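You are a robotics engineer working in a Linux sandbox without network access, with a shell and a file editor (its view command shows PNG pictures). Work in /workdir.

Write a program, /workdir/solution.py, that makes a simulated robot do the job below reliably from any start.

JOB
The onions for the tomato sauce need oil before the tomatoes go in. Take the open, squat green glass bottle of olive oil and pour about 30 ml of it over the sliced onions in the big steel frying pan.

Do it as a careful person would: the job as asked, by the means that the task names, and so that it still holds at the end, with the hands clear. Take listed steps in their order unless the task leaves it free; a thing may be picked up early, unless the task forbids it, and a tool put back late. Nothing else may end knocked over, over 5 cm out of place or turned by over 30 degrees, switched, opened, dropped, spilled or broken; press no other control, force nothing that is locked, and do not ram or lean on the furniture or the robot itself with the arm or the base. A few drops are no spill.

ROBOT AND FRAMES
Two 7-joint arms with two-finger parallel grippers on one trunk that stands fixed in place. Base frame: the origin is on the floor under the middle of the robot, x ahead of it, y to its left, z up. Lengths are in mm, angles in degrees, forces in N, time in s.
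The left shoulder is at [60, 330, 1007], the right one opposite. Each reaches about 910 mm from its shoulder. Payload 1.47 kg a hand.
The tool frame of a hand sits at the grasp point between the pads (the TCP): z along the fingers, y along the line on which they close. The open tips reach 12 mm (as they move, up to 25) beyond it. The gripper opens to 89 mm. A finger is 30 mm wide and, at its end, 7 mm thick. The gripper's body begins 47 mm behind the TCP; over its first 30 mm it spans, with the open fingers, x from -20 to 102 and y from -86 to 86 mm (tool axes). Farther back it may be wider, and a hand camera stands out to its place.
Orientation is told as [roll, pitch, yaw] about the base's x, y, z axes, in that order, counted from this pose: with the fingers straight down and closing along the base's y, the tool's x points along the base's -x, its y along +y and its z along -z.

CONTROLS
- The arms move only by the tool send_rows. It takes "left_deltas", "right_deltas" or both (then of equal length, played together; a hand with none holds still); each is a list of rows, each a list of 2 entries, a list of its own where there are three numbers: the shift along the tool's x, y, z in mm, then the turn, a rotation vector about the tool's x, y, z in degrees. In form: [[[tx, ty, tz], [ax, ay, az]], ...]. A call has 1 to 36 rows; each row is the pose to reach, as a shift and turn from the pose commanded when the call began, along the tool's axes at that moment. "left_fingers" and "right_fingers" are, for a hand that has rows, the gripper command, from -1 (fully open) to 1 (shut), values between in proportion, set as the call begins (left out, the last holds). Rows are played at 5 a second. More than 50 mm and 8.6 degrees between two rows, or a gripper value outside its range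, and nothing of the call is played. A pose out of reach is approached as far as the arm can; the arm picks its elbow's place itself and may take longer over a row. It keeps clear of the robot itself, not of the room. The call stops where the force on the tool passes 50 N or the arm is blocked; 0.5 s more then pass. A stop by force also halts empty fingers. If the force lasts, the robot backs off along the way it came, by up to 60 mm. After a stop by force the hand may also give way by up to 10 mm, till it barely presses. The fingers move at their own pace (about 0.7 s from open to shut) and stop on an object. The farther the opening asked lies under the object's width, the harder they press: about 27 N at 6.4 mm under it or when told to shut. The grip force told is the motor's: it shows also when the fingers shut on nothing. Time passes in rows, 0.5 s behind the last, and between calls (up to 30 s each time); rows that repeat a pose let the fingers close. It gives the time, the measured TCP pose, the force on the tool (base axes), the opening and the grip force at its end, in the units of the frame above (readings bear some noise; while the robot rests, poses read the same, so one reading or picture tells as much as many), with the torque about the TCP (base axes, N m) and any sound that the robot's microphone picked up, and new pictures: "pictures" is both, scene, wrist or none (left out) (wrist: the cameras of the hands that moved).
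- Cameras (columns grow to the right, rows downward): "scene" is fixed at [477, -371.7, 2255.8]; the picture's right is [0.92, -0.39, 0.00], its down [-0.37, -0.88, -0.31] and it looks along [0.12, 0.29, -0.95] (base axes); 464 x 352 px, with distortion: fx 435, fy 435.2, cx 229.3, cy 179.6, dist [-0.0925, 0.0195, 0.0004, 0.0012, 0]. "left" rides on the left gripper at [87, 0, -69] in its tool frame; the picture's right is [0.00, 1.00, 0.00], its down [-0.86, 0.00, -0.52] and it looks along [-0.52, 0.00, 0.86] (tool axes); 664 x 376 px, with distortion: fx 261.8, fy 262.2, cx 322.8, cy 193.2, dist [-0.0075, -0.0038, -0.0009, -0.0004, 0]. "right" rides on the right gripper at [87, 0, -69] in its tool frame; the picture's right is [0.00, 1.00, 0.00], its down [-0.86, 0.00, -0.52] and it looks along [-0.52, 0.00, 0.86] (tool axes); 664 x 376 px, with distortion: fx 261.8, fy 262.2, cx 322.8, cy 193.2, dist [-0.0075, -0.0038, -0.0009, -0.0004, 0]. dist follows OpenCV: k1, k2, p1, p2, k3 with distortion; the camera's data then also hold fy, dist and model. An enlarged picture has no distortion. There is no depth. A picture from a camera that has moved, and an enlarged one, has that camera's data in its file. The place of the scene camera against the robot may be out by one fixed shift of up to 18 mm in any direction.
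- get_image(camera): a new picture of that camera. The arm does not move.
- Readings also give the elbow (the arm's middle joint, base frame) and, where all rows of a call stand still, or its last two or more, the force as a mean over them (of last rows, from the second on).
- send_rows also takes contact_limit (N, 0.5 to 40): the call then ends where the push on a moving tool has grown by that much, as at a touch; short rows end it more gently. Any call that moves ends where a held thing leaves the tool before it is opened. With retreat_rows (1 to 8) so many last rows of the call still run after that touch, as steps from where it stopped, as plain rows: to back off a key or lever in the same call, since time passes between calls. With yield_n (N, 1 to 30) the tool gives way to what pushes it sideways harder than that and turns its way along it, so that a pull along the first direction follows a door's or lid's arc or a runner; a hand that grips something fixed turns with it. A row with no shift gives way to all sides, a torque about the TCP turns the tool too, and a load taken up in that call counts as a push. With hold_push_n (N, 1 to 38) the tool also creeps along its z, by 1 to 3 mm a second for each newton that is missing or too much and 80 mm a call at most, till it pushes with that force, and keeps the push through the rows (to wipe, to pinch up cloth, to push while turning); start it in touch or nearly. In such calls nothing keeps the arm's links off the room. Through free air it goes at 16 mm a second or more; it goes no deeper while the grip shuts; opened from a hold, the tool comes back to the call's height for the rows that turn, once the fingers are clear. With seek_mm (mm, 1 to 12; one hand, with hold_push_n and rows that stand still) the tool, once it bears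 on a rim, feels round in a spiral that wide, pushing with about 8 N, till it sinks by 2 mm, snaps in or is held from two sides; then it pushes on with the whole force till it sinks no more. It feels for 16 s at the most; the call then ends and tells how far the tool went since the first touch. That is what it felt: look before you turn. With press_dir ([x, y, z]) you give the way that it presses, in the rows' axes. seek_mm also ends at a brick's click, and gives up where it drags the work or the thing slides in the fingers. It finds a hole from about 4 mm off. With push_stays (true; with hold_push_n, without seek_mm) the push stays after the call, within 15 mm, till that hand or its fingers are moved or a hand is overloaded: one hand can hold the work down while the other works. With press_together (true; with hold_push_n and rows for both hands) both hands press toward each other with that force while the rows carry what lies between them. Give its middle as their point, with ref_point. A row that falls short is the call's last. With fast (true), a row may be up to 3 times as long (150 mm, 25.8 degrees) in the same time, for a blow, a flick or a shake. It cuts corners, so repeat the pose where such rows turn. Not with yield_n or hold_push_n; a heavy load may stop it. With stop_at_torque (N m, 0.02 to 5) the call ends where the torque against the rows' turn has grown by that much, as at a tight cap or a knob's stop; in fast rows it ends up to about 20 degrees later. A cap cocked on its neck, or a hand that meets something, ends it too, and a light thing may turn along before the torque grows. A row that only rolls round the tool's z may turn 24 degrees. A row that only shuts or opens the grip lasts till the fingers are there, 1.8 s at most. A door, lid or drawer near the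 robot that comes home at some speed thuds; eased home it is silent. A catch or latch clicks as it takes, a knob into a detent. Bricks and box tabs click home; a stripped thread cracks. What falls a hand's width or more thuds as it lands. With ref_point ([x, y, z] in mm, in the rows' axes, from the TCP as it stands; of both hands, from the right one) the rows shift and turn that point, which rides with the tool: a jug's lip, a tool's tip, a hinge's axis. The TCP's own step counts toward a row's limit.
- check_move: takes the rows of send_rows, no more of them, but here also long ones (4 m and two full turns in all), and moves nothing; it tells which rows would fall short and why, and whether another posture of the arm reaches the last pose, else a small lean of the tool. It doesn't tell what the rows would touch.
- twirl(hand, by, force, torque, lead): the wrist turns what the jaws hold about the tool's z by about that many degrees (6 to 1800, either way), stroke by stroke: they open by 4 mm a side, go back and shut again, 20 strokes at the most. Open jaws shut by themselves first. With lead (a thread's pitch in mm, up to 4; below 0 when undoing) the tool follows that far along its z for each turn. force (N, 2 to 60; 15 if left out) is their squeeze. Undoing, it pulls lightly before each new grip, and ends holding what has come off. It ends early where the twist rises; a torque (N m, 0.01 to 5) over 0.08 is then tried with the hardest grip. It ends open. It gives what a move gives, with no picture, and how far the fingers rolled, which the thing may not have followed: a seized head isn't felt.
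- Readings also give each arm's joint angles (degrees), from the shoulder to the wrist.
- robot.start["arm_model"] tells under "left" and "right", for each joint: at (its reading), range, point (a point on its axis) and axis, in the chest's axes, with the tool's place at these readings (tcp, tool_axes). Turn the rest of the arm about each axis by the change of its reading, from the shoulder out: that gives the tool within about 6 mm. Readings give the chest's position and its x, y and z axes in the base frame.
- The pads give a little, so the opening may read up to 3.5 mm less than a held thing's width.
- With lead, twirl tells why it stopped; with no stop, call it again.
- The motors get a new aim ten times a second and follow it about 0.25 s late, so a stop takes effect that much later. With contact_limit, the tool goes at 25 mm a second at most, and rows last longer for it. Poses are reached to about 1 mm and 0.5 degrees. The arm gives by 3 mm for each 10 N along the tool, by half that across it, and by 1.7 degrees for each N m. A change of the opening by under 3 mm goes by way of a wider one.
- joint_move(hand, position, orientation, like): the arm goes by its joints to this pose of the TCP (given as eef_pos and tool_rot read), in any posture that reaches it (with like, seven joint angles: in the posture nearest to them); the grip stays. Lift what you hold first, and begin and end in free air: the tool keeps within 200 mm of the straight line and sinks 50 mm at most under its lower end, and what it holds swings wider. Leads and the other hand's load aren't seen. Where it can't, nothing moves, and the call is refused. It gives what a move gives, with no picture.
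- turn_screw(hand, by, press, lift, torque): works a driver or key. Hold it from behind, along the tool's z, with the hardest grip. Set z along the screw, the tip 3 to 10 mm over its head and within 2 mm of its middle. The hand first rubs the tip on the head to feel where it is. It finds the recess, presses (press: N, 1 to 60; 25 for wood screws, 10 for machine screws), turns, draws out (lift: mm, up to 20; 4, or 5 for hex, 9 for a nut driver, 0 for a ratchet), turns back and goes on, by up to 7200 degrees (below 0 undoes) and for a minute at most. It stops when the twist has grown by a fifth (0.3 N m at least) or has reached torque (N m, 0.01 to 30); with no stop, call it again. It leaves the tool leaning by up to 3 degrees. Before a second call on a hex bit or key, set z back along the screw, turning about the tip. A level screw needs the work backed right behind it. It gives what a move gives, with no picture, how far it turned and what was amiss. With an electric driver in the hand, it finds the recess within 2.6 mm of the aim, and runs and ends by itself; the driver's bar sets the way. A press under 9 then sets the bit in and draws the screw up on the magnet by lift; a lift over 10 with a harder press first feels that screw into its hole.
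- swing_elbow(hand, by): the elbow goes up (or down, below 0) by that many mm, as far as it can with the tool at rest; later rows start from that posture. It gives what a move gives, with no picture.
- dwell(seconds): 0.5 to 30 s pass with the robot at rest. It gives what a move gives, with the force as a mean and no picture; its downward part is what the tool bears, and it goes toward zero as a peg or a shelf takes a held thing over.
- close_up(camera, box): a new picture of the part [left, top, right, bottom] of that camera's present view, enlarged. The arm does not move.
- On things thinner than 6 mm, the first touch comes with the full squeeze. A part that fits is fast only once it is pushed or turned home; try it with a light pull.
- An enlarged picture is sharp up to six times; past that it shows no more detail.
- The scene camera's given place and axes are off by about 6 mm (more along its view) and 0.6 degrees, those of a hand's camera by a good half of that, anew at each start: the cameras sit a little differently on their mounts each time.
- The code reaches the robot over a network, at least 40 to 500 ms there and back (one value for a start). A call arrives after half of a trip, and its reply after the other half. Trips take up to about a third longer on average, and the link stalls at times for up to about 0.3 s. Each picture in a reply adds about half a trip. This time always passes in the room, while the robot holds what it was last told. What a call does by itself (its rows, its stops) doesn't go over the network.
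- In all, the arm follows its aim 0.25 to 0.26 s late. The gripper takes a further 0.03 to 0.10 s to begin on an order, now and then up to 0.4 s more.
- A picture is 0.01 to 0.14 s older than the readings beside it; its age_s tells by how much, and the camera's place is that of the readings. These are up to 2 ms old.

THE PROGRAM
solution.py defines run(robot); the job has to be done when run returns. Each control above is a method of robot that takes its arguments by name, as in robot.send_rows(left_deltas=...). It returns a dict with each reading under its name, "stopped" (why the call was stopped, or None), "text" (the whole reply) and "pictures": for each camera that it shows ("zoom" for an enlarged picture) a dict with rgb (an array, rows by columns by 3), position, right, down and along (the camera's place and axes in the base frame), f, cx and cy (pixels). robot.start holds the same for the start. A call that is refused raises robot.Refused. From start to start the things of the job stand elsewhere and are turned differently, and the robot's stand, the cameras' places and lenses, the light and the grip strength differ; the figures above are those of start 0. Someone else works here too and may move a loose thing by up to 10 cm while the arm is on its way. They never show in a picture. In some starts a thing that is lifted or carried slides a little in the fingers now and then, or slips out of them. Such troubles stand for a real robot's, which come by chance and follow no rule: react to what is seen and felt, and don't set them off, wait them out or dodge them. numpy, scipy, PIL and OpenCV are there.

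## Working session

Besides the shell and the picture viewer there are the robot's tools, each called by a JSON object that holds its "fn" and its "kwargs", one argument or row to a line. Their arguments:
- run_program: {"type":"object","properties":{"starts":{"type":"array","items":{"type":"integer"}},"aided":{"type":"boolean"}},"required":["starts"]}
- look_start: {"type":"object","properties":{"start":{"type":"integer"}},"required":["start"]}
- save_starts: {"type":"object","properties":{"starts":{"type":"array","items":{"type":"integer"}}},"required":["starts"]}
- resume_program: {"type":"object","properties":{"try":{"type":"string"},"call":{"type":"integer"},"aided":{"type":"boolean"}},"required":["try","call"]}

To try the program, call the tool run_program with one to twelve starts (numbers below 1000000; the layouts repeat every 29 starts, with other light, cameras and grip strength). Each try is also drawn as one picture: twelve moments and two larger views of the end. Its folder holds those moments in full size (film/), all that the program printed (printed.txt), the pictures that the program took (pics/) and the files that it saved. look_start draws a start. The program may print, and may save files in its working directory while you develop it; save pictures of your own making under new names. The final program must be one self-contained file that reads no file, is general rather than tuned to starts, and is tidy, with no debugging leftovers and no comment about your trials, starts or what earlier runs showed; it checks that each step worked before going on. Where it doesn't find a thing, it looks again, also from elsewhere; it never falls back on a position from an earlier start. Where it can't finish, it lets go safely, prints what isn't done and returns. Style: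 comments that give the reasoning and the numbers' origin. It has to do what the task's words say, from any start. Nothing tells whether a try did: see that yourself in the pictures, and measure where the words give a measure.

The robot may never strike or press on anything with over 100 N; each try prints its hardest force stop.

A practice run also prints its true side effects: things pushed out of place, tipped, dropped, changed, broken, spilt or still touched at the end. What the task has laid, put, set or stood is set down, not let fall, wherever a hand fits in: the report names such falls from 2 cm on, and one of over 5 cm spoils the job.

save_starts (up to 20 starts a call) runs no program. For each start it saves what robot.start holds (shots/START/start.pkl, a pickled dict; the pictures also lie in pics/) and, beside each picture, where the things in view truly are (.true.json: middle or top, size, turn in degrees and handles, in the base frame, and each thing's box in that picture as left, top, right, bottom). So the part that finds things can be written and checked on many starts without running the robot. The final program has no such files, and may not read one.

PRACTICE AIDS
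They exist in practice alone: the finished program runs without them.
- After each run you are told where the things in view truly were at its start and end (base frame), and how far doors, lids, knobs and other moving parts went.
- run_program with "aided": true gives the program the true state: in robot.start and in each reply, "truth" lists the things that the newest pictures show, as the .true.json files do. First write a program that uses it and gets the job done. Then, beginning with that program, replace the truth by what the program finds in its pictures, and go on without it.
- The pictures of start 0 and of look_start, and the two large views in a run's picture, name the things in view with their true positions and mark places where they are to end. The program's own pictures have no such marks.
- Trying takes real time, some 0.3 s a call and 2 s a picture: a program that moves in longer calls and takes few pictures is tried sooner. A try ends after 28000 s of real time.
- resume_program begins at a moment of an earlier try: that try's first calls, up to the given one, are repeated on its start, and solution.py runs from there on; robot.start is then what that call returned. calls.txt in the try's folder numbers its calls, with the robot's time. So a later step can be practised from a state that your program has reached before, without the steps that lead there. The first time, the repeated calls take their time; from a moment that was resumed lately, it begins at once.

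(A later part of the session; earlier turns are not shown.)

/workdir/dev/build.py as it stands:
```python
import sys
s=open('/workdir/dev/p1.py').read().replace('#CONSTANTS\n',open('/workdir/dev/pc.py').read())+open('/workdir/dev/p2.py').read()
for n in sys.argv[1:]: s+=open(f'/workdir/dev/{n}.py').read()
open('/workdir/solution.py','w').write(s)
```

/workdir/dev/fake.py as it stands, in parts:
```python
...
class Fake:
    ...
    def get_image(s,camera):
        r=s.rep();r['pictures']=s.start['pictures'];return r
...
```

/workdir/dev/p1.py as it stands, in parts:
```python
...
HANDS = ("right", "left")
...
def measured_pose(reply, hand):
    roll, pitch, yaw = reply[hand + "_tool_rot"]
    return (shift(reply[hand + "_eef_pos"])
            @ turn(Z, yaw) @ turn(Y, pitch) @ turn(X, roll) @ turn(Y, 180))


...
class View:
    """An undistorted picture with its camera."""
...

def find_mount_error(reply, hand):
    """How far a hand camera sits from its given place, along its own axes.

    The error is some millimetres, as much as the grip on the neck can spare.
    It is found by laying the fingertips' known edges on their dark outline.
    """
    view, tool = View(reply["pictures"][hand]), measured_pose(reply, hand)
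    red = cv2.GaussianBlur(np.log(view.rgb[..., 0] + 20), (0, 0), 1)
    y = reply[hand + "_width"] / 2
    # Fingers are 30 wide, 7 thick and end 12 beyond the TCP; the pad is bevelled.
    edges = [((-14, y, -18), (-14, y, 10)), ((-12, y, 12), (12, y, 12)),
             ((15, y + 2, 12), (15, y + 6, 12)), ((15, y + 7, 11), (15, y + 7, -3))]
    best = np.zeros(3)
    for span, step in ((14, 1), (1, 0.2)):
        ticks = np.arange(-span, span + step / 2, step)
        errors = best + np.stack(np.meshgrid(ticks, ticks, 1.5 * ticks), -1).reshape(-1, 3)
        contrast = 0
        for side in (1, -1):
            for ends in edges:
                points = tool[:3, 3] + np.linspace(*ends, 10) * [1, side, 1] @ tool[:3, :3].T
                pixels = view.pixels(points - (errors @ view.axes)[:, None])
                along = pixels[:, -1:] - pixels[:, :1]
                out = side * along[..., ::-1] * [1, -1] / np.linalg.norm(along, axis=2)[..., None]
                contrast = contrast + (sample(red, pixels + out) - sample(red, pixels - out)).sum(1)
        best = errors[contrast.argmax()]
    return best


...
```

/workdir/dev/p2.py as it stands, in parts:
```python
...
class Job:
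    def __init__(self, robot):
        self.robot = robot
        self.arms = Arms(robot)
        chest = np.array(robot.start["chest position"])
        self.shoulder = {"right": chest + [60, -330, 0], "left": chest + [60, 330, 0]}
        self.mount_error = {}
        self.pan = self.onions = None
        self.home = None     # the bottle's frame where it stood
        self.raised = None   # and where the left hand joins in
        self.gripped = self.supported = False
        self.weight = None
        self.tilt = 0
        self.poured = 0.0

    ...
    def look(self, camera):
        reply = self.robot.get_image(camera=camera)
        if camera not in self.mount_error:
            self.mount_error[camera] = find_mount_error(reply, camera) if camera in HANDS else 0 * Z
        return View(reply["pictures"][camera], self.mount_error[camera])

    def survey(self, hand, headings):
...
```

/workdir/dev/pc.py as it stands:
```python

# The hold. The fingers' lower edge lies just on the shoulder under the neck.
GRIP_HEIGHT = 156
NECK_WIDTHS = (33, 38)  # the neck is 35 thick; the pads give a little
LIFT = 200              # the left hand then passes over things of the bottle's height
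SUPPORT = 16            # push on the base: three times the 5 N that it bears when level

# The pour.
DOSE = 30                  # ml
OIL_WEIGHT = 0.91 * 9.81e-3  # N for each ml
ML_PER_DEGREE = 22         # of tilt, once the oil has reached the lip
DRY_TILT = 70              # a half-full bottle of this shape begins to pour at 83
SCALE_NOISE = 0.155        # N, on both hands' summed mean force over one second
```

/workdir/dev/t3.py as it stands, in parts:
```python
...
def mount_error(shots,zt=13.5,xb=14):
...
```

{"fn": "run_program", "kwargs": {
  "starts": [0,1,2,30],
  "aided": true
}}

```text
start 0: the program crashed; ended at 6 s after 3 calls; force stops 0; side effects: none; picture: runs/011_start0/film.png
truly, at the start (base frame, mm): olive oil bottle middle [668.0, -318.0, 1065.0], turned 175.0 degrees; frying pan middle [710.0, 211.0, 1033.0], turned 32.0 degrees; onion slice middle [474.0, 135.0, 1002.0], turned -130.0 degrees; onion slice middle [479.0, 176.0, 997.0], turned -158.0 degrees; onion slice middle [491.0, 85.0, 997.0], turned -128.0 degrees; onion slice middle [504.0, 80.0, 999.0], turned 179.0 degrees; onion slice middle [496.0, 145.0, 993.0], turned 61.0 degrees; tuna can middle [564.0, -557.0, 1103.0], turned 152.0 degrees; peeled tomato middle [451.0, -122.0, 1052.0]; onion slice middle [517.0, 75.0, 993.0], turned 134.0 degrees; parmesan chunk middle [467.0, -445.0, 1013.0], turned 166.0 degrees; onion slice middle [553.0, 71.0, 997.0], turned -85.0 degrees; onion slice middle [544.0, 198.0, 993.0], turned 137.0 degrees; onion slice middle [550.0, 49.0, 993.0], turned 128.0 degrees; peeled tomato middle [504.0, -114.0, 1039.0]; onion slice middle [558.0, 129.0, 993.0], turned 11.0 degrees
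truly, at the end (base frame, mm): olive oil bottle middle [668.0, -318.0, 1065.0], turned 175.0 degrees; frying pan middle [710.0, 211.0, 1033.0], turned 32.0 degrees; onion slice middle [479.0, 176.0, 997.0], turned -158.0 degrees; onion slice middle [474.0, 135.0, 1002.0], turned -130.0 degrees; onion slice middle [496.0, 145.0, 993.0], turned 61.0 degrees; onion slice middle [545.0, 242.0, 993.0], turned -42.0 degrees; onion slice middle [544.0, 198.0, 993.0], turned 137.0 degrees; onion slice middle [504.0, 80.0, 999.0], turned 179.0 degrees; onion slice middle [491.0, 85.0, 997.0], turned -128.0 degrees; onion slice middle [558.0, 129.0, 993.0], turned 11.0 degrees; tuna can middle [564.0, -557.0, 1103.0], turned 152.0 degrees; onion slice middle [517.0, 75.0, 993.0], turned 134.0 degrees; onion slice middle [607.0, 171.0, 993.0], turned 163.0 degrees; onion slice middle [618.0, 218.0, 993.0], turned -138.0 degrees; onion slice middle [583.0, 119.0, 996.0], turned -41.0 degrees; onion slice middle [608.0, 289.0, 993.0], turned 137.0 degrees
Traceback (most recent call last):
  File "solution.py", line 634, in run
    def run(robot): _run(_Spy(robot))
                    ~~~~^^^^^^^^^^^^^
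  File "solution.py", line 578, in run
    step()
    ~~~~^^
  File "solution.py", line 371, in locate_pan
    for view in self.survey("left", (-15, 10, -35, 35)):
                ~~~~~~~~~~~^^^^^^^^^^^^^^^^^^^^^^^^^^^^
  File "solution.py", line 358, in survey
    yield self.look(hand)
          ~~~~~~~~~^^^^^^
  File "solution.py", line 350, in look
    self.mount_error[camera] = find_mount_error(reply, camera) if camera in HANDS else 0 * Z
                               ~~~~~~~~~~~~~~~~^^^^^^^^^^^^^^^
  File "solution.py", line 134, in find_mount_error
    view, tool = View(reply["pictures"][hand]), measured_pose(reply, hand)
                                                ~~~~~~~~~~~~~^^^^^^^^^^^^^
  File "solution.py", line 60, in measured_pose
    roll, pitch, yaw = reply[hand + "_tool_rot"]
                       ~~~~~^^^^^^^^^^^^^^^^^^^^
KeyError: 'left_tool_rot'

start 1: the program crashed; ended at 7 s after 3 calls; force stops 0; side effects: none; picture: runs/011_start1/film.png
truly, at the start (base frame, mm): olive oil bottle middle [718.0, -268.0, 1065.0], turned 175.0 degrees; frying pan middle [760.0, 261.0, 1033.0], turned 32.0 degrees; peeled tomato middle [499.0, -75.0, 1051.0]; onion slice middle [541.0, 135.0, 997.0], turned -128.0 degrees; peeled tomato middle [497.0, -97.0, 1024.0]; onion slice middle [524.0, 185.0, 1002.0], turned -130.0 degrees; onion slice middle [554.0, 130.0, 999.0], turned 179.0 degrees; peeled tomato middle [551.0, -66.0, 1038.0]; onion slice middle [529.0, 226.0, 997.0], turned -158.0 degrees; peeled tomato middle [473.0, -146.0, 1025.0]; onion slice middle [567.0, 125.0, 993.0], turned 134.0 degrees; onion slice middle [546.0, 195.0, 993.0], turned 61.0 degrees; onion slice middle [600.0, 99.0, 993.0], turned 128.0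 degrees; peeled tomato middle [518.0, -168.0, 1039.0]; onion slice middle [603.0, 121.0, 997.0], turned -85.0 degrees; peeled tomato middle [593.0, -82.0, 1032.0]
truly, at the end (base frame, mm): olive oil bottle middle [718.0, -268.0, 1065.0], turned 175.0 degrees; frying pan middle [760.0, 261.0, 1033.0], turned 32.0 degrees; onion slice middle [529.0, 226.0, 997.0], turned -158.0 degrees; onion slice middle [524.0, 185.0, 1002.0], turned -130.0 degrees; onion slice middle [546.0, 195.0, 993.0], turned 61.0 degrees; onion slice middle [541.0, 135.0, 997.0], turned -128.0 degrees; onion slice middle [554.0, 130.0, 999.0], turned 179.0 degrees; onion slice middle [594.0, 248.0, 993.0], turned 137.0 degrees; onion slice middle [567.0, 125.0, 993.0], turned 134.0 degrees; onion slice middle [595.0, 292.0, 993.0], turned -42.0 degrees; onion slice middle [608.0, 179.0, 993.0], turned 11.0 degrees; onion slice middle [603.0, 121.0, 997.0], turned -85.0 degrees; onion slice middle [633.0, 169.0, 996.0], turned -41.0 degrees; onion slice middle [600.0, 99.0, 993.0], turned 128.0 degrees; onion slice middle [657.0, 221.0, 993.0], turned 163.0 degrees; tuna can middle [614.0, -507.0, 1103.0], turned 152.0 degrees
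Traceback (most recent call last):
  File "solution.py", line 634, in run
    def run(robot): _run(_Spy(robot))
                    ~~~~^^^^^^^^^^^^^
  File "solution.py", line 578, in run
    step()
    ~~~~^^
  File "solution.py", line 371, in locate_pan
    for view in self.survey("left", (-15, 10, -35, 35)):
                ~~~~~~~~~~~^^^^^^^^^^^^^^^^^^^^^^^^^^^^
  File "solution.py", line 358, in survey
    yield self.look(hand)
          ~~~~~~~~~^^^^^^
  File "solution.py", line 350, in look
    self.mount_error[camera] = find_mount_error(reply, camera) if camera in HANDS else 0 * Z
                               ~~~~~~~~~~~~~~~~^^^^^^^^^^^^^^^
  File "solution.py", line 134, in find_mount_error
    view, tool = View(reply["pictures"][hand]), measured_pose(reply, hand)
                                                ~~~~~~~~~~~~~^^^^^^^^^^^^^
  File "solution.py", line 60, in measured_pose
    roll, pitch, yaw = reply[hand + "_tool_rot"]
                       ~~~~~^^^^^^^^^^^^^^^^^^^^
KeyError: 'left_tool_rot'

start 2: the program crashed; ended at 6 s after 3 calls; force stops 0; side effects: none; picture: runs/011_start2/film.png
truly, at the start (base frame, mm): olive oil bottle middle [668.0, -268.0, 1065.0], turned 175.0 degrees; frying pan middle [710.0, 261.0, 1033.0], turned 32.0 degrees; peeled tomato middle [449.0, -74.0, 1051.0]; onion slice middle [474.0, 185.0, 1002.0], turned -130.0 degrees; onion slice middle [491.0, 136.0, 997.0], turned -128.0 degrees; tuna can middle [564.0, -506.0, 1103.0], turned 152.0 degrees; onion slice middle [504.0, 131.0, 999.0], turned 179.0 degrees; onion slice middle [479.0, 226.0, 997.0], turned -158.0 degrees; onion slice middle [496.0, 195.0, 993.0], turned 61.0 degrees; onion slice middle [517.0, 126.0, 993.0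], turned 134.0 degrees; peeled tomato middle [501.0, -66.0, 1038.0]; peeled tomato middle [447.0, -97.0, 1024.0]; parmesan chunk middle [467.0, -395.0, 1013.0], turned 166.0 degrees; onion slice middle [550.0, 99.0, 993.0], turned 128.0 degrees; onion slice middle [553.0, 121.0, 997.0], turned -85.0 degrees; peeled tomato middle [424.0, -146.0, 1025.0]
truly, at the end (base frame, mm): olive oil bottle middle [668.0, -268.0, 1065.0], turned 175.0 degrees; frying pan middle [710.0, 261.0, 1033.0], turned 32.0 degrees; onion slice middle [479.0, 226.0, 997.0], turned -158.0 degrees; onion slice middle [474.0, 185.0, 1002.0], turned -130.0 degrees; tuna can middle [564.0, -506.0, 1103.0], turned 152.0 degrees; onion slice middle [496.0, 195.0, 993.0], turned 61.0 degrees; onion slice middle [504.0, 131.0, 999.0], turned 179.0 degrees; onion slice middle [491.0, 136.0, 997.0], turned -128.0 degrees; onion slice middle [544.0, 249.0, 993.0], turned 137.0 degrees; onion slice middle [545.0, 292.0, 993.0], turned -42.0 degrees; onion slice middle [517.0, 126.0, 993.0], turned 134.0 degrees; onion slice middle [558.0, 179.0, 993.0], turned 11.0 degrees; parmesan chunk middle [467.0, -395.0, 1013.0], turned 166.0 degrees; onion slice middle [583.0, 169.0, 996.0], turned -41.0 degrees; onion slice middle [553.0, 121.0, 997.0], turned -85.0 degrees; onion slice middle [607.0, 221.0, 993.0], turned 163.0 degrees
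Traceback (most recent call last):
  File "solution.py", line 634, in run
    def run(robot): _run(_Spy(robot))
                    ~~~~^^^^^^^^^^^^^
  File "solution.py", line 578, in run
    step()
    ~~~~^^
  File "solution.py", line 371, in locate_pan
    for view in self.survey("left", (-15, 10, -35, 35)):
                ~~~~~~~~~~~^^^^^^^^^^^^^^^^^^^^^^^^^^^^
  File "solution.py", line 358, in survey
    yield self.look(hand)
          ~~~~~~~~~^^^^^^
  File "solution.py", line 350, in look
    self.mount_error[camera] = find_mount_error(reply, camera) if camera in HANDS else 0 * Z
                               ~~~~~~~~~~~~~~~~^^^^^^^^^^^^^^^
  File "solution.py", line 134, in find_mount_error
    view, tool = View(reply["pictures"][hand]), measured_pose(reply, hand)
                                                ~~~~~~~~~~~~~^^^^^^^^^^^^^
  File "solution.py", line 60, in measured_pose
    roll, pitch, yaw = reply[hand + "_tool_rot"]
                       ~~~~~^^^^^^^^^^^^^^^^^^^^
KeyError: 'left_tool_rot'

start 30: the program crashed; ended at 6 s after 3 calls; force stops 0; side effects: none; picture: runs/011_start30/film.png
truly, at the start (base frame, mm): olive oil bottle middle [718.0, -268.0, 1065.0], turned 175.0 degrees; frying pan middle [760.0, 261.0, 1033.0], turned 32.0 degrees; peeled tomato middle [499.0, -75.0, 1051.0]; onion slice middle [524.0, 185.0, 1002.0], turned -130.0 degrees; peeled tomato middle [497.0, -97.0, 1024.0]; onion slice middle [554.0, 130.0, 999.0], turned 179.0 degrees; peeled tomato middle [551.0, -66.0, 1038.0]; onion slice middle [529.0, 226.0, 997.0], turned -158.0 degrees; peeled tomato middle [473.0, -146.0, 1025.0]; onion slice middle [567.0, 125.0, 993.0], turned 134.0 degrees; onion slice middle [546.0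, 195.0, 993.0], turned 61.0 degrees; tuna can middle [614.0, -507.0, 1103.0], turned 152.0 degrees; parmesan chunk middle [517.0, -396.0, 1013.0], turned 166.0 degrees; onion slice middle [600.0, 99.0, 993.0], turned 128.0 degrees; onion slice middle [603.0, 121.0, 997.0], turned -85.0 degrees; peeled tomato middle [518.0, -168.0, 1039.0]
truly, at the end (base frame, mm): olive oil bottle middle [718.0, -268.0, 1065.0], turned 175.0 degrees; frying pan middle [760.0, 261.0, 1033.0], turned 32.0 degrees; onion slice middle [529.0, 226.0, 997.0], turned -158.0 degrees; onion slice middle [524.0, 185.0, 1002.0], turned -130.0 degrees; onion slice middle [546.0, 195.0, 993.0], turned 61.0 degrees; onion slice middle [541.0, 135.0, 997.0], turned -128.0 degrees; onion slice middle [554.0, 130.0, 999.0], turned 179.0 degrees; onion slice middle [594.0, 248.0, 993.0], turned 137.0 degrees; onion slice middle [567.0, 125.0, 993.0], turned 134.0 degrees; tuna can middle [614.0, -507.0, 1103.0], turned 152.0 degrees; onion slice middle [595.0, 292.0, 993.0], turned -42.0 degrees; onion slice middle [608.0, 179.0, 993.0], turned 11.0 degrees; parmesan chunk middle [517.0, -396.0, 1013.0], turned 166.0 degrees; onion slice middle [603.0, 121.0, 997.0], turned -85.0 degrees; onion slice middle [633.0, 169.0, 996.0], turned -41.0 degrees; onion slice middle [600.0, 99.0, 993.0], turned 128.0 degrees
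Traceback (most recent call last):
  File "solution.py", line 634, in run
    def run(robot): _run(_Spy(robot))
                    ~~~~^^^^^^^^^^^^^
  File "solution.py", line 578, in run
    step()
    ~~~~^^
  File "solution.py", line 371, in locate_pan
    for view in self.survey("left", (-15, 10, -35, 35)):
                ~~~~~~~~~~~^^^^^^^^^^^^^^^^^^^^^^^^^^^^
  File "solution.py", line 358, in survey
    yield self.look(hand)
          ~~~~~~~~~^^^^^^
  File "solution.py", line 350, in look
    self.mount_error[camera] = find_mount_error(reply, camera) if camera in HANDS else 0 * Z
                               ~~~~~~~~~~~~~~~~^^^^^^^^^^^^^^^
  File "solution.py", line 134, in find_mount_error
    view, tool = View(reply["pictures"][hand]), measured_pose(reply, hand)
                                                ~~~~~~~~~~~~~^^^^^^^^^^^^^
  File "solution.py", line 60, in measured_pose
    roll, pitch, yaw = reply[hand + "_tool_rot"]
                       ~~~~~^^^^^^^^^^^^^^^^^^^^
KeyError: 'left_tool_rot'
```

```bash
cd /workdir/dev; python - <<'E'
s=open('p1.py').read()
s=s.replace('def find_mount_error(reply, hand):','def find_mount_error(picture, tool, width):')
s=s.replace('''    view, tool = View(reply["pictures"][hand]), measured_pose(reply, hand)
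''','''    view = View(picture)
''').replace('''y = reply[hand + "_width"] / 2''','y = width / 2')
open('p1.py','w').write(s)
s=open('p2.py').read()
s=s.replace('''        reply = self.robot.get_image(camera=camera)
        if camera not in self.mount_error:
            self.mount_error[camera] = find_mount_error(reply, camera) if camera in HANDS else 0 * Z
        return View(reply["pictures"][camera], self.mount_error[camera])
''','''        picture = self.robot.get_image(camera=camera)["pictures"][camera]
        if camera not in self.mount_error:
            self.mount_error[camera] = find_mount_error(
                picture, measured_pose(self.arms.reply, camera), self.arms.reply[camera + "_width"])
        return View(picture, self.mount_error[camera])
''').replace('self.mount_error = {}','self.mount_error = {"scene": np.zeros(3)}')
open('p2.py','w').write(s)
E
python build.py dbg
```

```text
(no output)
```

{"fn": "run_program", "kwargs": {
  "starts": [0,2,30],
  "aided": true
}}

```text
start 0: the program ran to its end; ended at 87 s after 46 calls; force stops 0; side effects: none; picture: runs/012_start0/film.png
truly, at the start (base frame, mm): olive oil bottle middle [668.0, -318.0, 1065.0], turned 175.0 degrees; frying pan middle [710.0, 211.0, 1033.0], turned 32.0 degrees; onion slice middle [474.0, 135.0, 1002.0], turned -130.0 degrees; onion slice middle [479.0, 176.0, 997.0], turned -158.0 degrees; onion slice middle [491.0, 85.0, 997.0], turned -128.0 degrees; onion slice middle [504.0, 80.0, 999.0], turned 179.0 degrees; onion slice middle [496.0, 145.0, 993.0], turned 61.0 degrees; tuna can middle [564.0, -557.0, 1103.0], turned 152.0 degrees; peeled tomato middle [451.0, -122.0, 1052.0]; onion slice middle [517.0, 75.0, 993.0], turned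 134.0 degrees; parmesan chunk middle [467.0, -445.0, 1013.0], turned 166.0 degrees; onion slice middle [553.0, 71.0, 997.0], turned -85.0 degrees; onion slice middle [544.0, 198.0, 993.0], turned 137.0 degrees; onion slice middle [550.0, 49.0, 993.0], turned 128.0 degrees; peeled tomato middle [504.0, -114.0, 1039.0]; onion slice middle [558.0, 129.0, 993.0], turned 11.0 degrees
truly, at the end (base frame, mm): olive oil bottle middle [667.0, -317.0, 1066.0], turned 180.0 degrees; frying pan middle [710.0, 211.0, 1033.0], turned 32.0 degrees; peeled tomato middle [588.0, -204.0, 1040.0]; peeled tomato middle [546.0, -129.0, 1033.0]; peeled tomato middle [570.0, -175.0, 1018.0]; peeled tomato middle [563.0, -250.0, 1047.0]; peeled tomato middle [523.0, -174.0, 1030.0]; peeled tomato middle [552.0, -222.0, 1018.0]; peeled tomato middle [504.0, -114.0, 1039.0]; serving spoon middle [531.0, -292.0, 1064.0], turned 91.0 degrees; glass bowl middle [503.0, -197.0, 1029.0], turned 90.0 degrees; peeled tomato middle [470.0, -216.0, 1040.0]; peeled tomato middle [451.0, -122.0, 1052.0]; peeled tomato middle [502.0, -262.0, 1027.0]; peeled tomato middle [450.0, -145.0, 1025.0]; onion slice middle [598.0, 13.0, 993.0], turned -93.0 degrees
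About 0 ml of oil poured.
Not done: the bottle doesn't sit firmly between the hands; the bottle finds nothing to stand on

start 2: the program ran to its end; ended at 238 s after 97 calls; force stops 0; side effects: oil bottle tipped; picture: runs/012_start2/film.png
truly, at the start (base frame, mm): olive oil bottle middle [668.0, -268.0, 1065.0], turned 175.0 degrees; frying pan middle [710.0, 261.0, 1033.0], turned 32.0 degrees; peeled tomato middle [449.0, -74.0, 1051.0]; onion slice middle [474.0, 185.0, 1002.0], turned -130.0 degrees; onion slice middle [491.0, 136.0, 997.0], turned -128.0 degrees; tuna can middle [564.0, -506.0, 1103.0], turned 152.0 degrees; onion slice middle [504.0, 131.0, 999.0], turned 179.0 degrees; onion slice middle [479.0, 226.0, 997.0], turned -158.0 degrees; onion slice middle [496.0, 195.0, 993.0], turned 61.0 degrees; onion slice middle [517.0, 126.0, 993.0], turned 134.0 degrees; peeled tomato middle [501.0, -66.0, 1038.0]; peeled tomato middle [447.0, -97.0, 1024.0]; parmesan chunk middle [467.0, -395.0, 1013.0], turned 166.0 degrees; onion slice middle [550.0, 99.0, 993.0], turned 128.0 degrees; onion slice middle [553.0, 121.0, 997.0], turned -85.0 degrees; peeled tomato middle [424.0, -146.0, 1025.0]
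truly, at the end (base frame, mm): olive oil bottle middle [554.0, 202.0, 1179.0], turned -136.0 degrees; frying pan middle [710.0, 261.0, 1033.0], turned 32.0 degrees; onion slice middle [479.0, 226.0, 997.0], turned -158.0 degrees; onion slice middle [474.0, 185.0, 1002.0], turned -130.0 degrees; onion slice middle [496.0, 195.0, 993.0], turned 61.0 degrees; onion slice middle [544.0, 249.0, 993.0], turned 137.0 degrees; onion slice middle [545.0, 292.0, 993.0], turned -42.0 degrees; onion slice middle [583.0, 169.0, 996.0], turned -41.0 degrees; onion slice middle [607.0, 128.0, 993.0], turned -7.0 degrees; onion slice middle [553.0, 121.0, 997.0], turned -85.0 degrees; onion slice middle [558.0, 179.0, 993.0], turned 11.0 degrees; onion slice middle [607.0, 221.0, 993.0], turned 163.0 degrees; onion slice middle [684.0, 144.0, 993.0], turned -21.0 degrees; onion slice middle [618.0, 268.0, 993.0], turned -138.0 degrees; onion slice middle [608.0, 340.0, 993.0], turned 137.0 degrees; onion slice middle [702.0, 230.0, 993.0], turned 11.0 degrees
pan [ 617.  204. 1057.] [-19. -35.   0.] home [ 669.6 -267.2 1136.6]
About 0 ml of oil poured.
Not done: the bottle no longer rests in both hands; the bottle doesn't sit firmly between the hands

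start 30: the program ran to its end; ended at 545 s after 185 calls; force stops 0; side effects: none; picture: runs/012_start30/film.png
truly, at the start (base frame, mm): olive oil bottle middle [718.0, -268.0, 1065.0], turned 175.0 degrees; frying pan middle [760.0, 261.0, 1033.0], turned 32.0 degrees; peeled tomato middle [499.0, -75.0, 1051.0]; onion slice middle [524.0, 185.0, 1002.0], turned -130.0 degrees; peeled tomato middle [497.0, -97.0, 1024.0]; onion slice middle [554.0, 130.0, 999.0], turned 179.0 degrees; peeled tomato middle [551.0, -66.0, 1038.0]; onion slice middle [529.0, 226.0, 997.0], turned -158.0 degrees; peeled tomato middle [473.0, -146.0, 1025.0]; onion slice middle [567.0, 125.0, 993.0], turned 134.0 degrees; onion slice middle [546.0, 195.0, 993.0], turned 61.0 degrees; tuna can middle [614.0, -507.0, 1103.0], turned 152.0 degrees; parmesan chunk middle [517.0, -396.0, 1013.0], turned 166.0 degrees; onion slice middle [600.0, 99.0, 993.0], turned 128.0 degrees; onion slice middle [603.0, 121.0, 997.0], turned -85.0 degrees; peeled tomato middle [518.0, -168.0, 1039.0]
truly, at the end (base frame, mm): olive oil bottle middle [717.0, -266.0, 1065.0], turned 172.0 degrees; frying pan middle [760.0, 261.0, 1033.0], turned 32.0 degrees; peeled tomato middle [635.0, -156.0, 1040.0]; peeled tomato middle [593.0, -81.0, 1033.0]; peeled tomato middle [617.0, -127.0, 1019.0]; peeled tomato middle [611.0, -202.0, 1047.0]; peeled tomato middle [570.0, -126.0, 1030.0]; peeled tomato middle [599.0, -174.0, 1018.0]; peeled tomato middle [551.0, -66.0, 1039.0]; serving spoon middle [579.0, -244.0, 1064.0], turned 91.0 degrees; glass bowl middle [550.0, -149.0, 1029.0], turned 90.0 degrees; peeled tomato middle [517.0, -168.0, 1040.0]; peeled tomato middle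 [498.0, -75.0, 1052.0]; peeled tomato middle [550.0, -214.0, 1027.0]; peeled tomato middle [497.0, -97.0, 1025.0]; butcher block board middle [598.0, -202.0, 960.0], turned 90.0 degrees
pan [ 668.  206. 1057.] [-19. -35.   0.] home [ 719.3 -267.6 1137. ]
About 30 ml of oil poured.
```

```bash
cd /workdir/runs; ls 012_start0; f=$(find 012_start0 -name log.txt); sed -n '12,60p' $f | cut -d'|' -f1
```

```text
calls.txt
film
film.png
log.txt
pics
printed.txt
solution.py
12 pick_up/reach_f/move t28.6 w88.8 R[645.4,-317.3,1193.6] F[0.4,0.1,0.3] T0.02 L[580.2,129.0,1222.1] F[0.1,0.4,-0.1] T0.03 cmd0.0 tilt0 rel[17.6,-1.0,-126.4] 
13 pick_up/reach_f/look tNone
14 pick_up/reach_f t32.7 w88.8 R[663.8,-317.2,1139.3] F[-0.3,-0.2,-0.3] T0.04 L[580.2,129.1,1222.1] F[-0.4,-0.1,0.2] T0.05 cmd0.0 tilt0 rel[-1.1,-0.7,-72.2] 
15 pick_up/reach_f/fingers t35.1 w35.0 R[663.6,-318.2,1139.3] F[-0.1,0.3,-0.0] T0.11 L[580.2,129.1,1222.1] F[0.3,-0.0,-0.0] T0.03 cmd0.0 tilt0 rel[-0.8,0.2,-72.2] 
16 pick_up/move t38.0 w35.0 R[663.6,-318.2,1139.3] F[-0.2,1.6,0.5] T0.10 L[623.4,-152.2,1146.5] F[0.1,-0.3,-0.2] T0.02 cmd0.0 tilt0 rel[-0.8,0.2,-72.2] 
17 pick_up t42.4 w35.0 R[663.2,-317.9,1339.2] F[-0.3,-0.1,-8.7] T0.07 L[623.6,-152.2,1146.3] F[0.2,-0.1,0.1] T0.05 cmd0.0 tilt1 rel[-0.7,0.7,-72.1] 
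18 pick_up t44.2 w35.0 R[656.7,-311.6,1339.4] F[-0.3,0.2,-8.8] T0.04 L[579.2,-254.7,1146.2] F[-0.0,-0.2,0.1] T0.02 cmd0.0 tilt1 rel[-0.3,0.3,-72.3] 
19 pick_up/support/load/forces t45.3 w35.0 R[656.7,-311.5,1339.4] F[-0.0,0.1,-8.4] T0.05 e[-1,-0,0] L[579.2,-254.7,1146.2] F[-0.1,0.1,-0.1] T0.02 e[1,-0,0] W8.52 ml0.0 cmd0.0 tilt1 rel[-0.2,0.2,-72.3] 
20 pick_up/support/move t47.6 w35.0 R[656.8,-311.4,1339.4] F[0.1,0.0,-8.3] T0.06 L[653.3,-304.5,1146.0] F[-0.2,0.1,-0.3] T0.04 cmd0.0 tilt1 rel[-0.3,0.1,-72.3] 
21 pick_up/support t50.9 w35.0 R[656.8,-311.4,1342.2] F[1.3,0.3,-6.6] T0.07 L[653.1,-305.2,1167.6] F[-0.4,0.3,-1.3] T0.08 cmd0.0 tilt1 rel[-0.6,0.3,-72.2] 
   STOP stopped in row 13 (left hand): the force on the tool changed by as much as was asked; the commanded pose now lies on the row's line, as far along as the tool got
22 pick_up/support/tighten/forces t52.0 w35.0 R[656.6,-311.3,1342.1] F[0.8,-0.5,-7.3] T0.06 e[-1,-0,3] L[653.3,-305.1,1167.4] F[-0.6,0.1,-1.1] T0.02 e[0,0,-0] W8.36 ml0.0 cmd0.0 tilt1 rel[-1.2,0.1,-72.0] 
23 pick_up/support/tighten t53.1 w35.0 R[656.4,-311.2,1343.1] F[0.7,-0.1,-5.5] T0.12 L[652.8,-304.9,1168.9] F[-0.3,-0.2,-3.3] T0.10 cmd0.0 tilt0 rel[-1.0,-0.0,-72.0] 
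24 pick_up/support/tighten/forces t54.2 w35.0 R[656.4,-311.2,1342.9] F[0.4,0.3,-3.4] T0.11 e[-1,-0,4] L[652.7,-305.0,1168.8] F[-0.2,-0.6,-5.0] T0.11 e[-0,0,-2] W8.43 ml0.0 cmd0.0 tilt0 rel[-1.0,-0.0,-71.8] 
25 pick_up/support/tighten t55.4 w35.0 R[656.3,-311.5,1344.5] F[1.0,0.4,1.3] T0.04 L[653.2,-305.0,1170.3] F[-1.3,-0.8,-10.0] T0.21 cmd0.0 tilt0 rel[-1.2,0.2,-72.5] 
26 pick_up/support/tighten/forces t56.5 w35.0 R[656.3,-311.6,1344.2] F[1.1,0.2,2.6] T0.09 e[-1,-0,5] L[653.1,-305.1,1170.0] F[-1.1,-0.5,-11.1] T0.20 e[0,0,-4] W8.50 ml0.0 cmd0.0 tilt0 rel[-1.2,0.3,-72.2] 
27 pick_up/support/tighten t57.7 w35.0 R[656.3,-311.8,1344.7] F[1.1,0.3,3.2] T0.12 L[653.2,-305.3,1170.6] F[-1.3,-0.2,-11.6] T0.26 cmd0.0 tilt0 rel[-1.2,0.5,-72.7] 
28 pick_up/support/tighten/forces t58.8 w35.0 R[656.3,-311.7,1344.7] F[1.3,0.6,3.3] T0.08 e[-1,-1,5] L[653.2,-305.3,1170.6] F[-1.4,-0.4,-11.7] T0.20 e[0,-0,-5] W8.38 ml0.0 cmd0.0 tilt0 rel[-1.2,0.4,-72.7] 
29 pick_up/support/tighten t60.0 w35.0 R[656.0,-311.8,1345.6] F[1.6,-0.2,3.7] T0.13 L[652.6,-305.5,1171.1] F[-1.3,0.0,-12.8] T0.23 cmd0.0 tilt0 rel[-1.0,0.5,-72.6] 
30 pick_up/support/tighten/forces t61.1 w35.0 R[656.0,-311.8,1345.6] F[1.5,0.1,4.0] T0.16 e[-1,-1,6] L[652.5,-305.5,1171.0] F[-1.1,-0.2,-12.1] T0.24 e[-1,-0,-6] W8.10 ml0.0 cmd0.0 tilt0 rel[-1.0,0.5,-72.6] 
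31 pick_up/support/tighten t62.2 w35.0 R[655.9,-312.3,1346.2] F[2.0,-0.5,4.1] T0.04 L[652.8,-305.7,1171.7] F[-2.0,0.6,-12.9] T0.25 cmd0.0 tilt0 rel[-1.1,0.1,-72.2] 
32 pick_up/support/tighten/forces t63.4 w35.0 R[656.0,-312.1,1346.1] F[2.1,0.2,4.3] T0.11 e[-1,-1,7] L[653.0,-305.6,1171.7] F[-2.0,-0.2,-12.8] T0.27 e[-0,-0,-6] W8.49 ml0.0 cmd0.0 tilt0 rel[-1.2,-0.2,-72.1] 
33 pick_up/support/tighten t64.5 w35.0 R[655.9,-312.7,1346.6] F[2.2,-0.8,5.1] T0.12 L[652.8,-306.6,1172.3] F[-1.9,0.6,-13.4] T0.29 cmd0.0 tilt0 rel[-1.0,0.5,-72.6] 
34 pick_up/support/tighten/forces t65.6 w35.0 R[655.9,-312.6,1346.6] F[2.3,-0.7,5.0] T0.10 e[-1,-1,7] L[652.9,-306.5,1172.3] F[-2.5,0.7,-13.3] T0.30 e[-0,-1,-7] W8.30 ml0.0 cmd0.0 tilt0 rel[-1.0,0.4,-72.6] 
35 pick_up/support/tighten t66.8 w35.0 R[655.7,-312.1,1346.7] F[2.0,-0.0,5.4] T0.06 L[652.3,-305.9,1172.5] F[-1.7,0.2,-13.2] T0.24 cmd0.0 tilt0 rel[-1.9,-0.2,-72.7] 
36 pick_up/support/tighten/forces t67.9 w35.0 R[655.7,-312.1,1346.8] F[2.1,0.0,5.2] T0.10 e[-2,-1,8] L[652.3,-305.9,1172.5] F[-1.9,0.2,-13.5] T0.24 e[-1,-1,-7] W8.34 ml0.0 cmd0.0 tilt0 rel[-1.9,-0.2,-71.8] 
37 pick_up/support/tighten t69.1 w35.0 R[655.5,-312.6,1347.5] F[2.3,-0.5,6.3] T0.15 L[652.5,-306.8,1173.0] F[-2.0,1.1,-14.3] T0.30 cmd0.0 tilt0 rel[-1.8,0.4,-72.5] 
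38 put_bac/carry t70.3 w35.0 R[655.6,-312.6,1347.4] F[2.3,-0.8,5.9] T0.13 L[652.5,-306.7,1172.9] F[-1.9,0.8,-14.3] T0.27 cmd0.0 tilt0 rel[-1.9,0.4,-72.4] 
39 put_bac/carry/tighten/forces t71.4 w35.0 R[655.6,-312.6,1347.4] F[2.1,-0.9,5.5] T0.16 e[-2,-1,8] L[652.5,-306.7,1172.9] F[-2.4,0.6,-14.2] T0.24 e[-1,-2,-8] W8.70 ml0.0 cmd0.0 tilt0 rel[-1.9,0.4,-72.4] 
40 put_bac/move t74.8 w35.0 R[656.5,-311.4,1341.2] F[0.0,-0.2,-8.6] T0.06 L[653.1,-304.2,1145.6] F[-0.2,-0.1,-0.1] T0.02 cmd0.0 tilt1 rel[-1.1,0.2,-72.1] 
41 put_bac/move t76.6 w35.0 R[656.5,-311.2,1341.2] F[-0.2,-0.1,-8.4] T0.06 L[578.4,-252.8,1145.2] F[-0.4,0.5,-0.3] T0.03 cmd0.0 tilt1 rel[-1.1,-0.0,-72.1] 
42 put_bac/move t78.4 w35.0 R[656.7,-311.1,1341.1] F[0.1,0.1,-8.4] T0.07 L[622.6,-151.1,1145.3] F[0.3,-0.2,-0.1] T0.05 cmd0.0 tilt1 rel[-1.3,0.9,-72.0] 
43 put_bac/move t79.6 w35.0 R[663.1,-317.8,1340.8] F[0.2,-0.3,-8.7] T0.03 L[623.0,-151.4,1145.0] F[0.0,0.2,-0.1] T0.03 cmd0.0 tilt1 rel[-0.6,0.5,-72.7] 
44 put_bac/move t83.0 w34.3 R[663.9,-317.4,1161.0] F[-0.5,0.1,-8.4] T0.02 L[623.0,-151.4,1145.0] F[0.1,0.2,-0.2] T0.02 cmd0.0 tilt1 rel[-1.4,1.2,-74.9] 
45 put_bac t86.1 w34.3 R[663.2,-317.6,1142.7] F[0.0,1.6,-4.2] T0.06 L[622.9,-151.3,1145.0] F[0.5,0.0,0.8] T0.04 cmd0.0 tilt1 rel[-2.0,0.3,-74.7] 
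   STOP stopped in row 13 (right hand): the force on the tool changed by as much as was asked; the commanded pose now lies on the row's line, as far along as the tool got
46 put_bac/load/forces t87.2 w34.3 R[663.3,-317.8,1142.7] F[0.7,1.1,-6.1] T0.04 e[0,-0,0] L[623.0,-151.3,1145.0] F[-0.2,0.0,0.2] T0.04 e[0,0,-1] W5.87 ml0.0 cmd0.0 tilt1 rel[-1.9,0.5,-74.6] 
```

```bash
cd /workdir/runs; f=$(find 012_start2 -name log.txt); grep -E 'forces|STOP' $f | sed -E 's/ [RL]\[[^]]*\]//g; s/ [^ ]*\/([^ \/]*\/[^ \/]*) t/ \1 t/; s/\/forces//' | cut -d'|' -f1
```

```text
19 load t46.9 w34.9 F[-0.1,-0.3,-8.8] T0.04 e[1,-1,-0] F[-0.1,0.0,0.0] T0.02 e[-1,-1,1] W8.73 ml0.0 cmd0.0 tilt0 rel[-1.6,0.3,-77.1] 
   STOP stopped in row 11 (left hand): the force on the tool changed by as much as was asked; the commanded pose now lies on the row's line, as far along as the tool got
22 tighten t53.1 w34.9 F[0.5,-0.4,-7.1] T0.10 e[1,-1,1] F[-0.5,0.4,-1.4] T0.08 e[0,0,-0] W8.47 ml0.0 cmd0.0 tilt0 rel[-1.3,0.2,-78.0] 
24 tighten t55.4 w34.9 F[0.8,-0.3,-4.0] T0.14 e[0,-1,3] F[-0.9,0.4,-4.6] T0.19 e[-0,-0,-1] W8.54 ml0.0 cmd0.0 tilt0 rel[-1.8,0.3,-77.4] 
26 tighten t57.6 w34.9 F[1.1,-0.1,2.0] T0.18 e[0,-1,4] F[-1.1,0.1,-10.4] T0.20 e[-1,-0,-3] W8.37 ml0.0 cmd0.0 tilt0 rel[-1.8,0.3,-77.3] 
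28 tighten t59.9 w34.9 F[1.7,0.0,3.2] T0.11 e[0,-1,5] F[-1.6,-0.3,-11.6] T0.26 e[-0,-0,-4] W8.40 ml0.0 cmd0.0 tilt0 rel[-2.1,0.1,-77.2] 
30 tighten t62.2 w34.9 F[0.9,0.1,3.4] T0.08 e[-0,-1,5] F[-1.4,-0.1,-12.0] T0.21 e[-1,0,-6] W8.52 ml0.0 cmd0.0 tilt0 rel[-1.7,0.1,-77.5] 
32 tighten t64.5 w34.9 F[1.5,-0.3,4.2] T0.11 e[-0,-1,5] F[-1.4,-0.2,-12.4] T0.25 e[-1,0,-6] W8.28 ml0.0 cmd0.0 tilt0 rel[-2.0,-0.0,-77.9] 
34 tighten t66.7 w34.9 F[1.4,-0.2,4.4] T0.10 e[-0,-1,6] F[-1.5,0.1,-12.6] T0.22 e[-1,-0,-7] W8.27 ml0.0 cmd0.0 tilt0 rel[-2.1,-0.5,-77.3] 
36 tighten t69.0 w34.9 F[2.5,-0.2,5.3] T0.07 e[-0,-2,6] F[-2.1,0.2,-13.6] T0.32 e[-1,-1,-8] W8.30 ml0.0 cmd0.0 tilt0 rel[-2.3,-0.3,-77.0] 
38 tighten t77.2 w34.9 F[1.5,1.1,5.1] T0.10 e[-0,-2,7] F[-1.5,-1.1,-13.7] T0.31 e[-2,0,-4] W8.62 ml0.0 cmd0.0 tilt1 rel[-2.3,0.7,-74.4] 
43 tighten t85.0 w35.5 F[2.8,-0.0,1.9] T0.17 e[1,-1,5] F[-2.7,0.3,-10.3] T0.30 e[-2,1,-2] W8.43 ml0.0 cmd17.5 tilt18 rel[-2.3,0.4,-71.0] 
45 tighten t87.3 w35.5 F[3.1,-0.5,2.7] T0.16 e[2,-2,6] F[-3.2,0.7,-11.2] T0.28 e[-2,1,-2] W8.56 ml0.0 cmd17.5 tilt18 rel[-2.6,0.9,-71.3] 
47 tighten t89.6 w35.5 F[3.4,-0.5,3.8] T0.13 e[2,-2,7] F[-3.3,0.5,-12.2] T0.25 e[-2,1,-3] W8.39 ml0.0 cmd17.5 tilt18 rel[-3.2,0.6,-71.0] 
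49 tighten t91.9 w35.5 F[4.0,-0.9,4.2] T0.08 e[2,-2,7] F[-3.9,0.5,-12.6] T0.28 e[-2,1,-4] W8.35 ml0.0 cmd17.5 tilt18 rel[-2.6,0.4,-70.6] 
51 tighten t94.1 w35.5 F[5.0,-0.9,4.6] T0.24 e[2,-3,8] F[-4.9,0.8,-12.9] T0.28 e[-2,1,-4] W8.38 ml0.0 cmd17.5 tilt18 rel[-2.8,0.3,-71.2] 
53 tighten t98.0 w35.5 F[6.8,-1.5,3.7] T0.21 e[4,-5,6] F[-6.6,1.8,-12.3] T0.33 e[-2,2,-3] W8.56 ml0.0 cmd35.0 tilt36 rel[-2.9,0.2,-71.1] 
55 tighten t101.9 w35.5 F[6.4,-2.1,1.8] T0.19 e[5,-6,5] F[-6.2,1.9,-10.1] T0.40 e[-2,2,-2] W8.34 ml0.0 cmd52.5 tilt53 rel[-2.0,0.3,-71.4] 
57 tighten t104.2 w35.5 F[7.9,-2.2,2.2] T0.22 e[6,-7,5] F[-7.6,2.5,-10.8] T0.41 e[-2,3,-3] W8.64 ml0.0 cmd52.5 tilt53 rel[-2.7,1.0,-70.9] 
59 tighten t106.5 w35.5 F[8.0,-2.6,2.6] T0.18 e[6,-7,5] F[-7.9,2.5,-10.8] T0.45 e[-3,3,-3] W8.20 ml0.0 cmd52.5 tilt53 rel[-2.7,0.8,-71.3] 
61 tighten t108.7 w35.5 F[8.5,-3.3,3.0] T0.21 e[7,-8,6] F[-8.8,3.2,-11.4] T0.52 e[-2,3,-4] W8.43 ml0.0 cmd52.5 tilt53 rel[-2.6,0.3,-71.2] 
63 tighten t112.6 w35.5 F[10.0,-4.9,0.2] T0.15 e[9,-8,3] F[-9.8,4.7,-8.7] T0.41 e[-2,3,-1] W8.45 ml0.0 cmd70.0 tilt70 rel[-2.4,0.6,-70.6] 
65 tighten t114.9 w35.5 F[9.5,-5.0,0.7] T0.23 e[9,-9,3] F[-10.0,5.1,-9.0] T0.43 e[-3,4,-1] W8.29 ml0.0 cmd70.0 tilt70 rel[-2.9,0.1,-70.2] 
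67 tighten t117.1 w35.5 F[10.3,-5.5,0.9] T0.17 e[10,-9,3] F[-10.2,5.6,-9.1] T0.39 e[-3,4,-1] W8.20 ml0.0 cmd70.0 tilt70 rel[-3.0,0.7,-70.9] 
68 load t147.7 w35.5 F[10.4,-5.2,0.6] T0.23 e[10,-9,3] F[-10.3,5.3,-9.0] T0.41 e[-3,4,-1] W8.41 ml0.0 cmd70.0 tilt70 rel[-3.3,0.9,-71.0] 
69 load t178.3 w35.5 F[10.4,-5.2,0.4] T0.19 e[10,-9,3] F[-10.4,5.2,-9.0] T0.37 e[-3,3,-1] W8.57 ml0.0 cmd70.0 tilt70 rel[-3.4,0.9,-71.0] 
70 load t208.9 w35.5 F[10.3,-5.1,0.3] T0.15 e[10,-9,3] F[-10.4,5.2,-8.8] T0.38 e[-3,3,-1] W8.50 ml0.0 cmd70.0 tilt70 rel[-3.4,1.0,-70.9] 
72 tighten t211.7 w35.5 F[10.0,-4.8,-1.2] T0.18 e[10,-9,2] F[-9.8,4.7,-7.4] T0.38 e[-3,4,-0] W8.63 ml0.0 cmd77.0 tilt77 rel[-2.6,-0.0,-70.5] 
74 tighten t214.0 w35.5 F[10.4,-5.2,-1.1] T0.17 e[10,-10,2] F[-10.3,5.4,-7.5] T0.40 e[-4,4,-1] W8.66 ml0.0 cmd77.0 tilt77 rel[-3.3,0.1,-70.5] 
76 tighten t216.3 w35.5 F[10.7,-5.7,-0.6] T0.19 e[11,-10,2] F[-10.9,5.6,-7.9] T0.42 e[-4,4,-0] W8.49 ml0.0 cmd77.0 tilt77 rel[-3.4,0.8,-70.8] 
78 tighten t218.5 w35.5 F[11.5,-6.1,-0.5] T0.19 e[12,-11,2] F[-11.3,6.2,-2.1] T0.46 e[-4,4,-0] W2.57 ml0.0 cmd77.0 tilt77 rel[-3.2,0.5,-71.0] 
   STOP stopped in row 3 (left hand): the held thing left the tool; the commanded pose is now the measured one
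82 tighten t221.0 w35.5 F[2.2,-1.5,-6.0] T0.45 e[0,-0,0] F[-2.4,1.8,-2.4] T0.05 e[0,-0,-1] W8.34 ml0.0 cmd57.8 tilt73 rel[-2.5,-1.8,-71.2] 
84 tighten t223.3 w35.5 F[3.5,-2.8,-5.4] T0.40 e[2,-1,0] F[-3.5,2.6,-2.5] T0.09 e[-0,1,-1] W7.98 ml0.0 cmd57.8 tilt74 rel[-3.8,-1.1,-70.9] 
86 tighten t225.5 w35.5 F[4.6,-4.1,-5.3] T0.28 e[3,-3,1] F[-4.1,4.0,-3.4] T0.12 e[-1,1,-1] W8.69 ml0.0 cmd57.8 tilt74 rel[-3.2,-1.9,-71.1] 
88 tighten t227.9 w35.5 F[5.8,-5.1,-4.5] T0.19 e[5,-4,1] F[-5.5,4.8,-3.8] T0.19 e[-1,2,-1] W8.36 ml0.0 cmd57.8 tilt74 rel[-3.6,-1.1,-71.3] 
90 tighten t230.1 w35.5 F[7.2,-6.2,-4.5] T0.21 e[6,-6,1] F[-7.2,5.8,-4.0] T0.19 e[-1,3,-1] W8.52 ml0.0 cmd57.8 tilt74 rel[-3.1,-1.2,-71.8] 
92 tighten t232.4 w35.5 F[8.2,-7.2,-4.2] T0.21 e[8,-7,1] F[-8.1,7.0,-4.4] T0.20 e[-1,3,-2] W8.61 ml0.0 cmd57.8 tilt74 rel[-3.2,-1.2,-70.9] 
94 tighten t234.7 w35.5 F[8.7,-7.5,-4.1] T0.16 e[8,-8,1] F[-8.8,7.8,-4.2] T0.22 e[-2,3,-2] W8.30 ml0.0 cmd57.8 tilt74 rel[-2.6,-1.3,-71.0] 
96 tighten t236.9 w35.5 F[9.5,-8.1,-3.9] T0.20 e[9,-9,2] F[-9.6,7.9,-4.5] T0.21 e[-1,3,-2] W8.40 ml0.0 cmd57.8 tilt74 rel[-3.4,-1.5,-71.3] 
```

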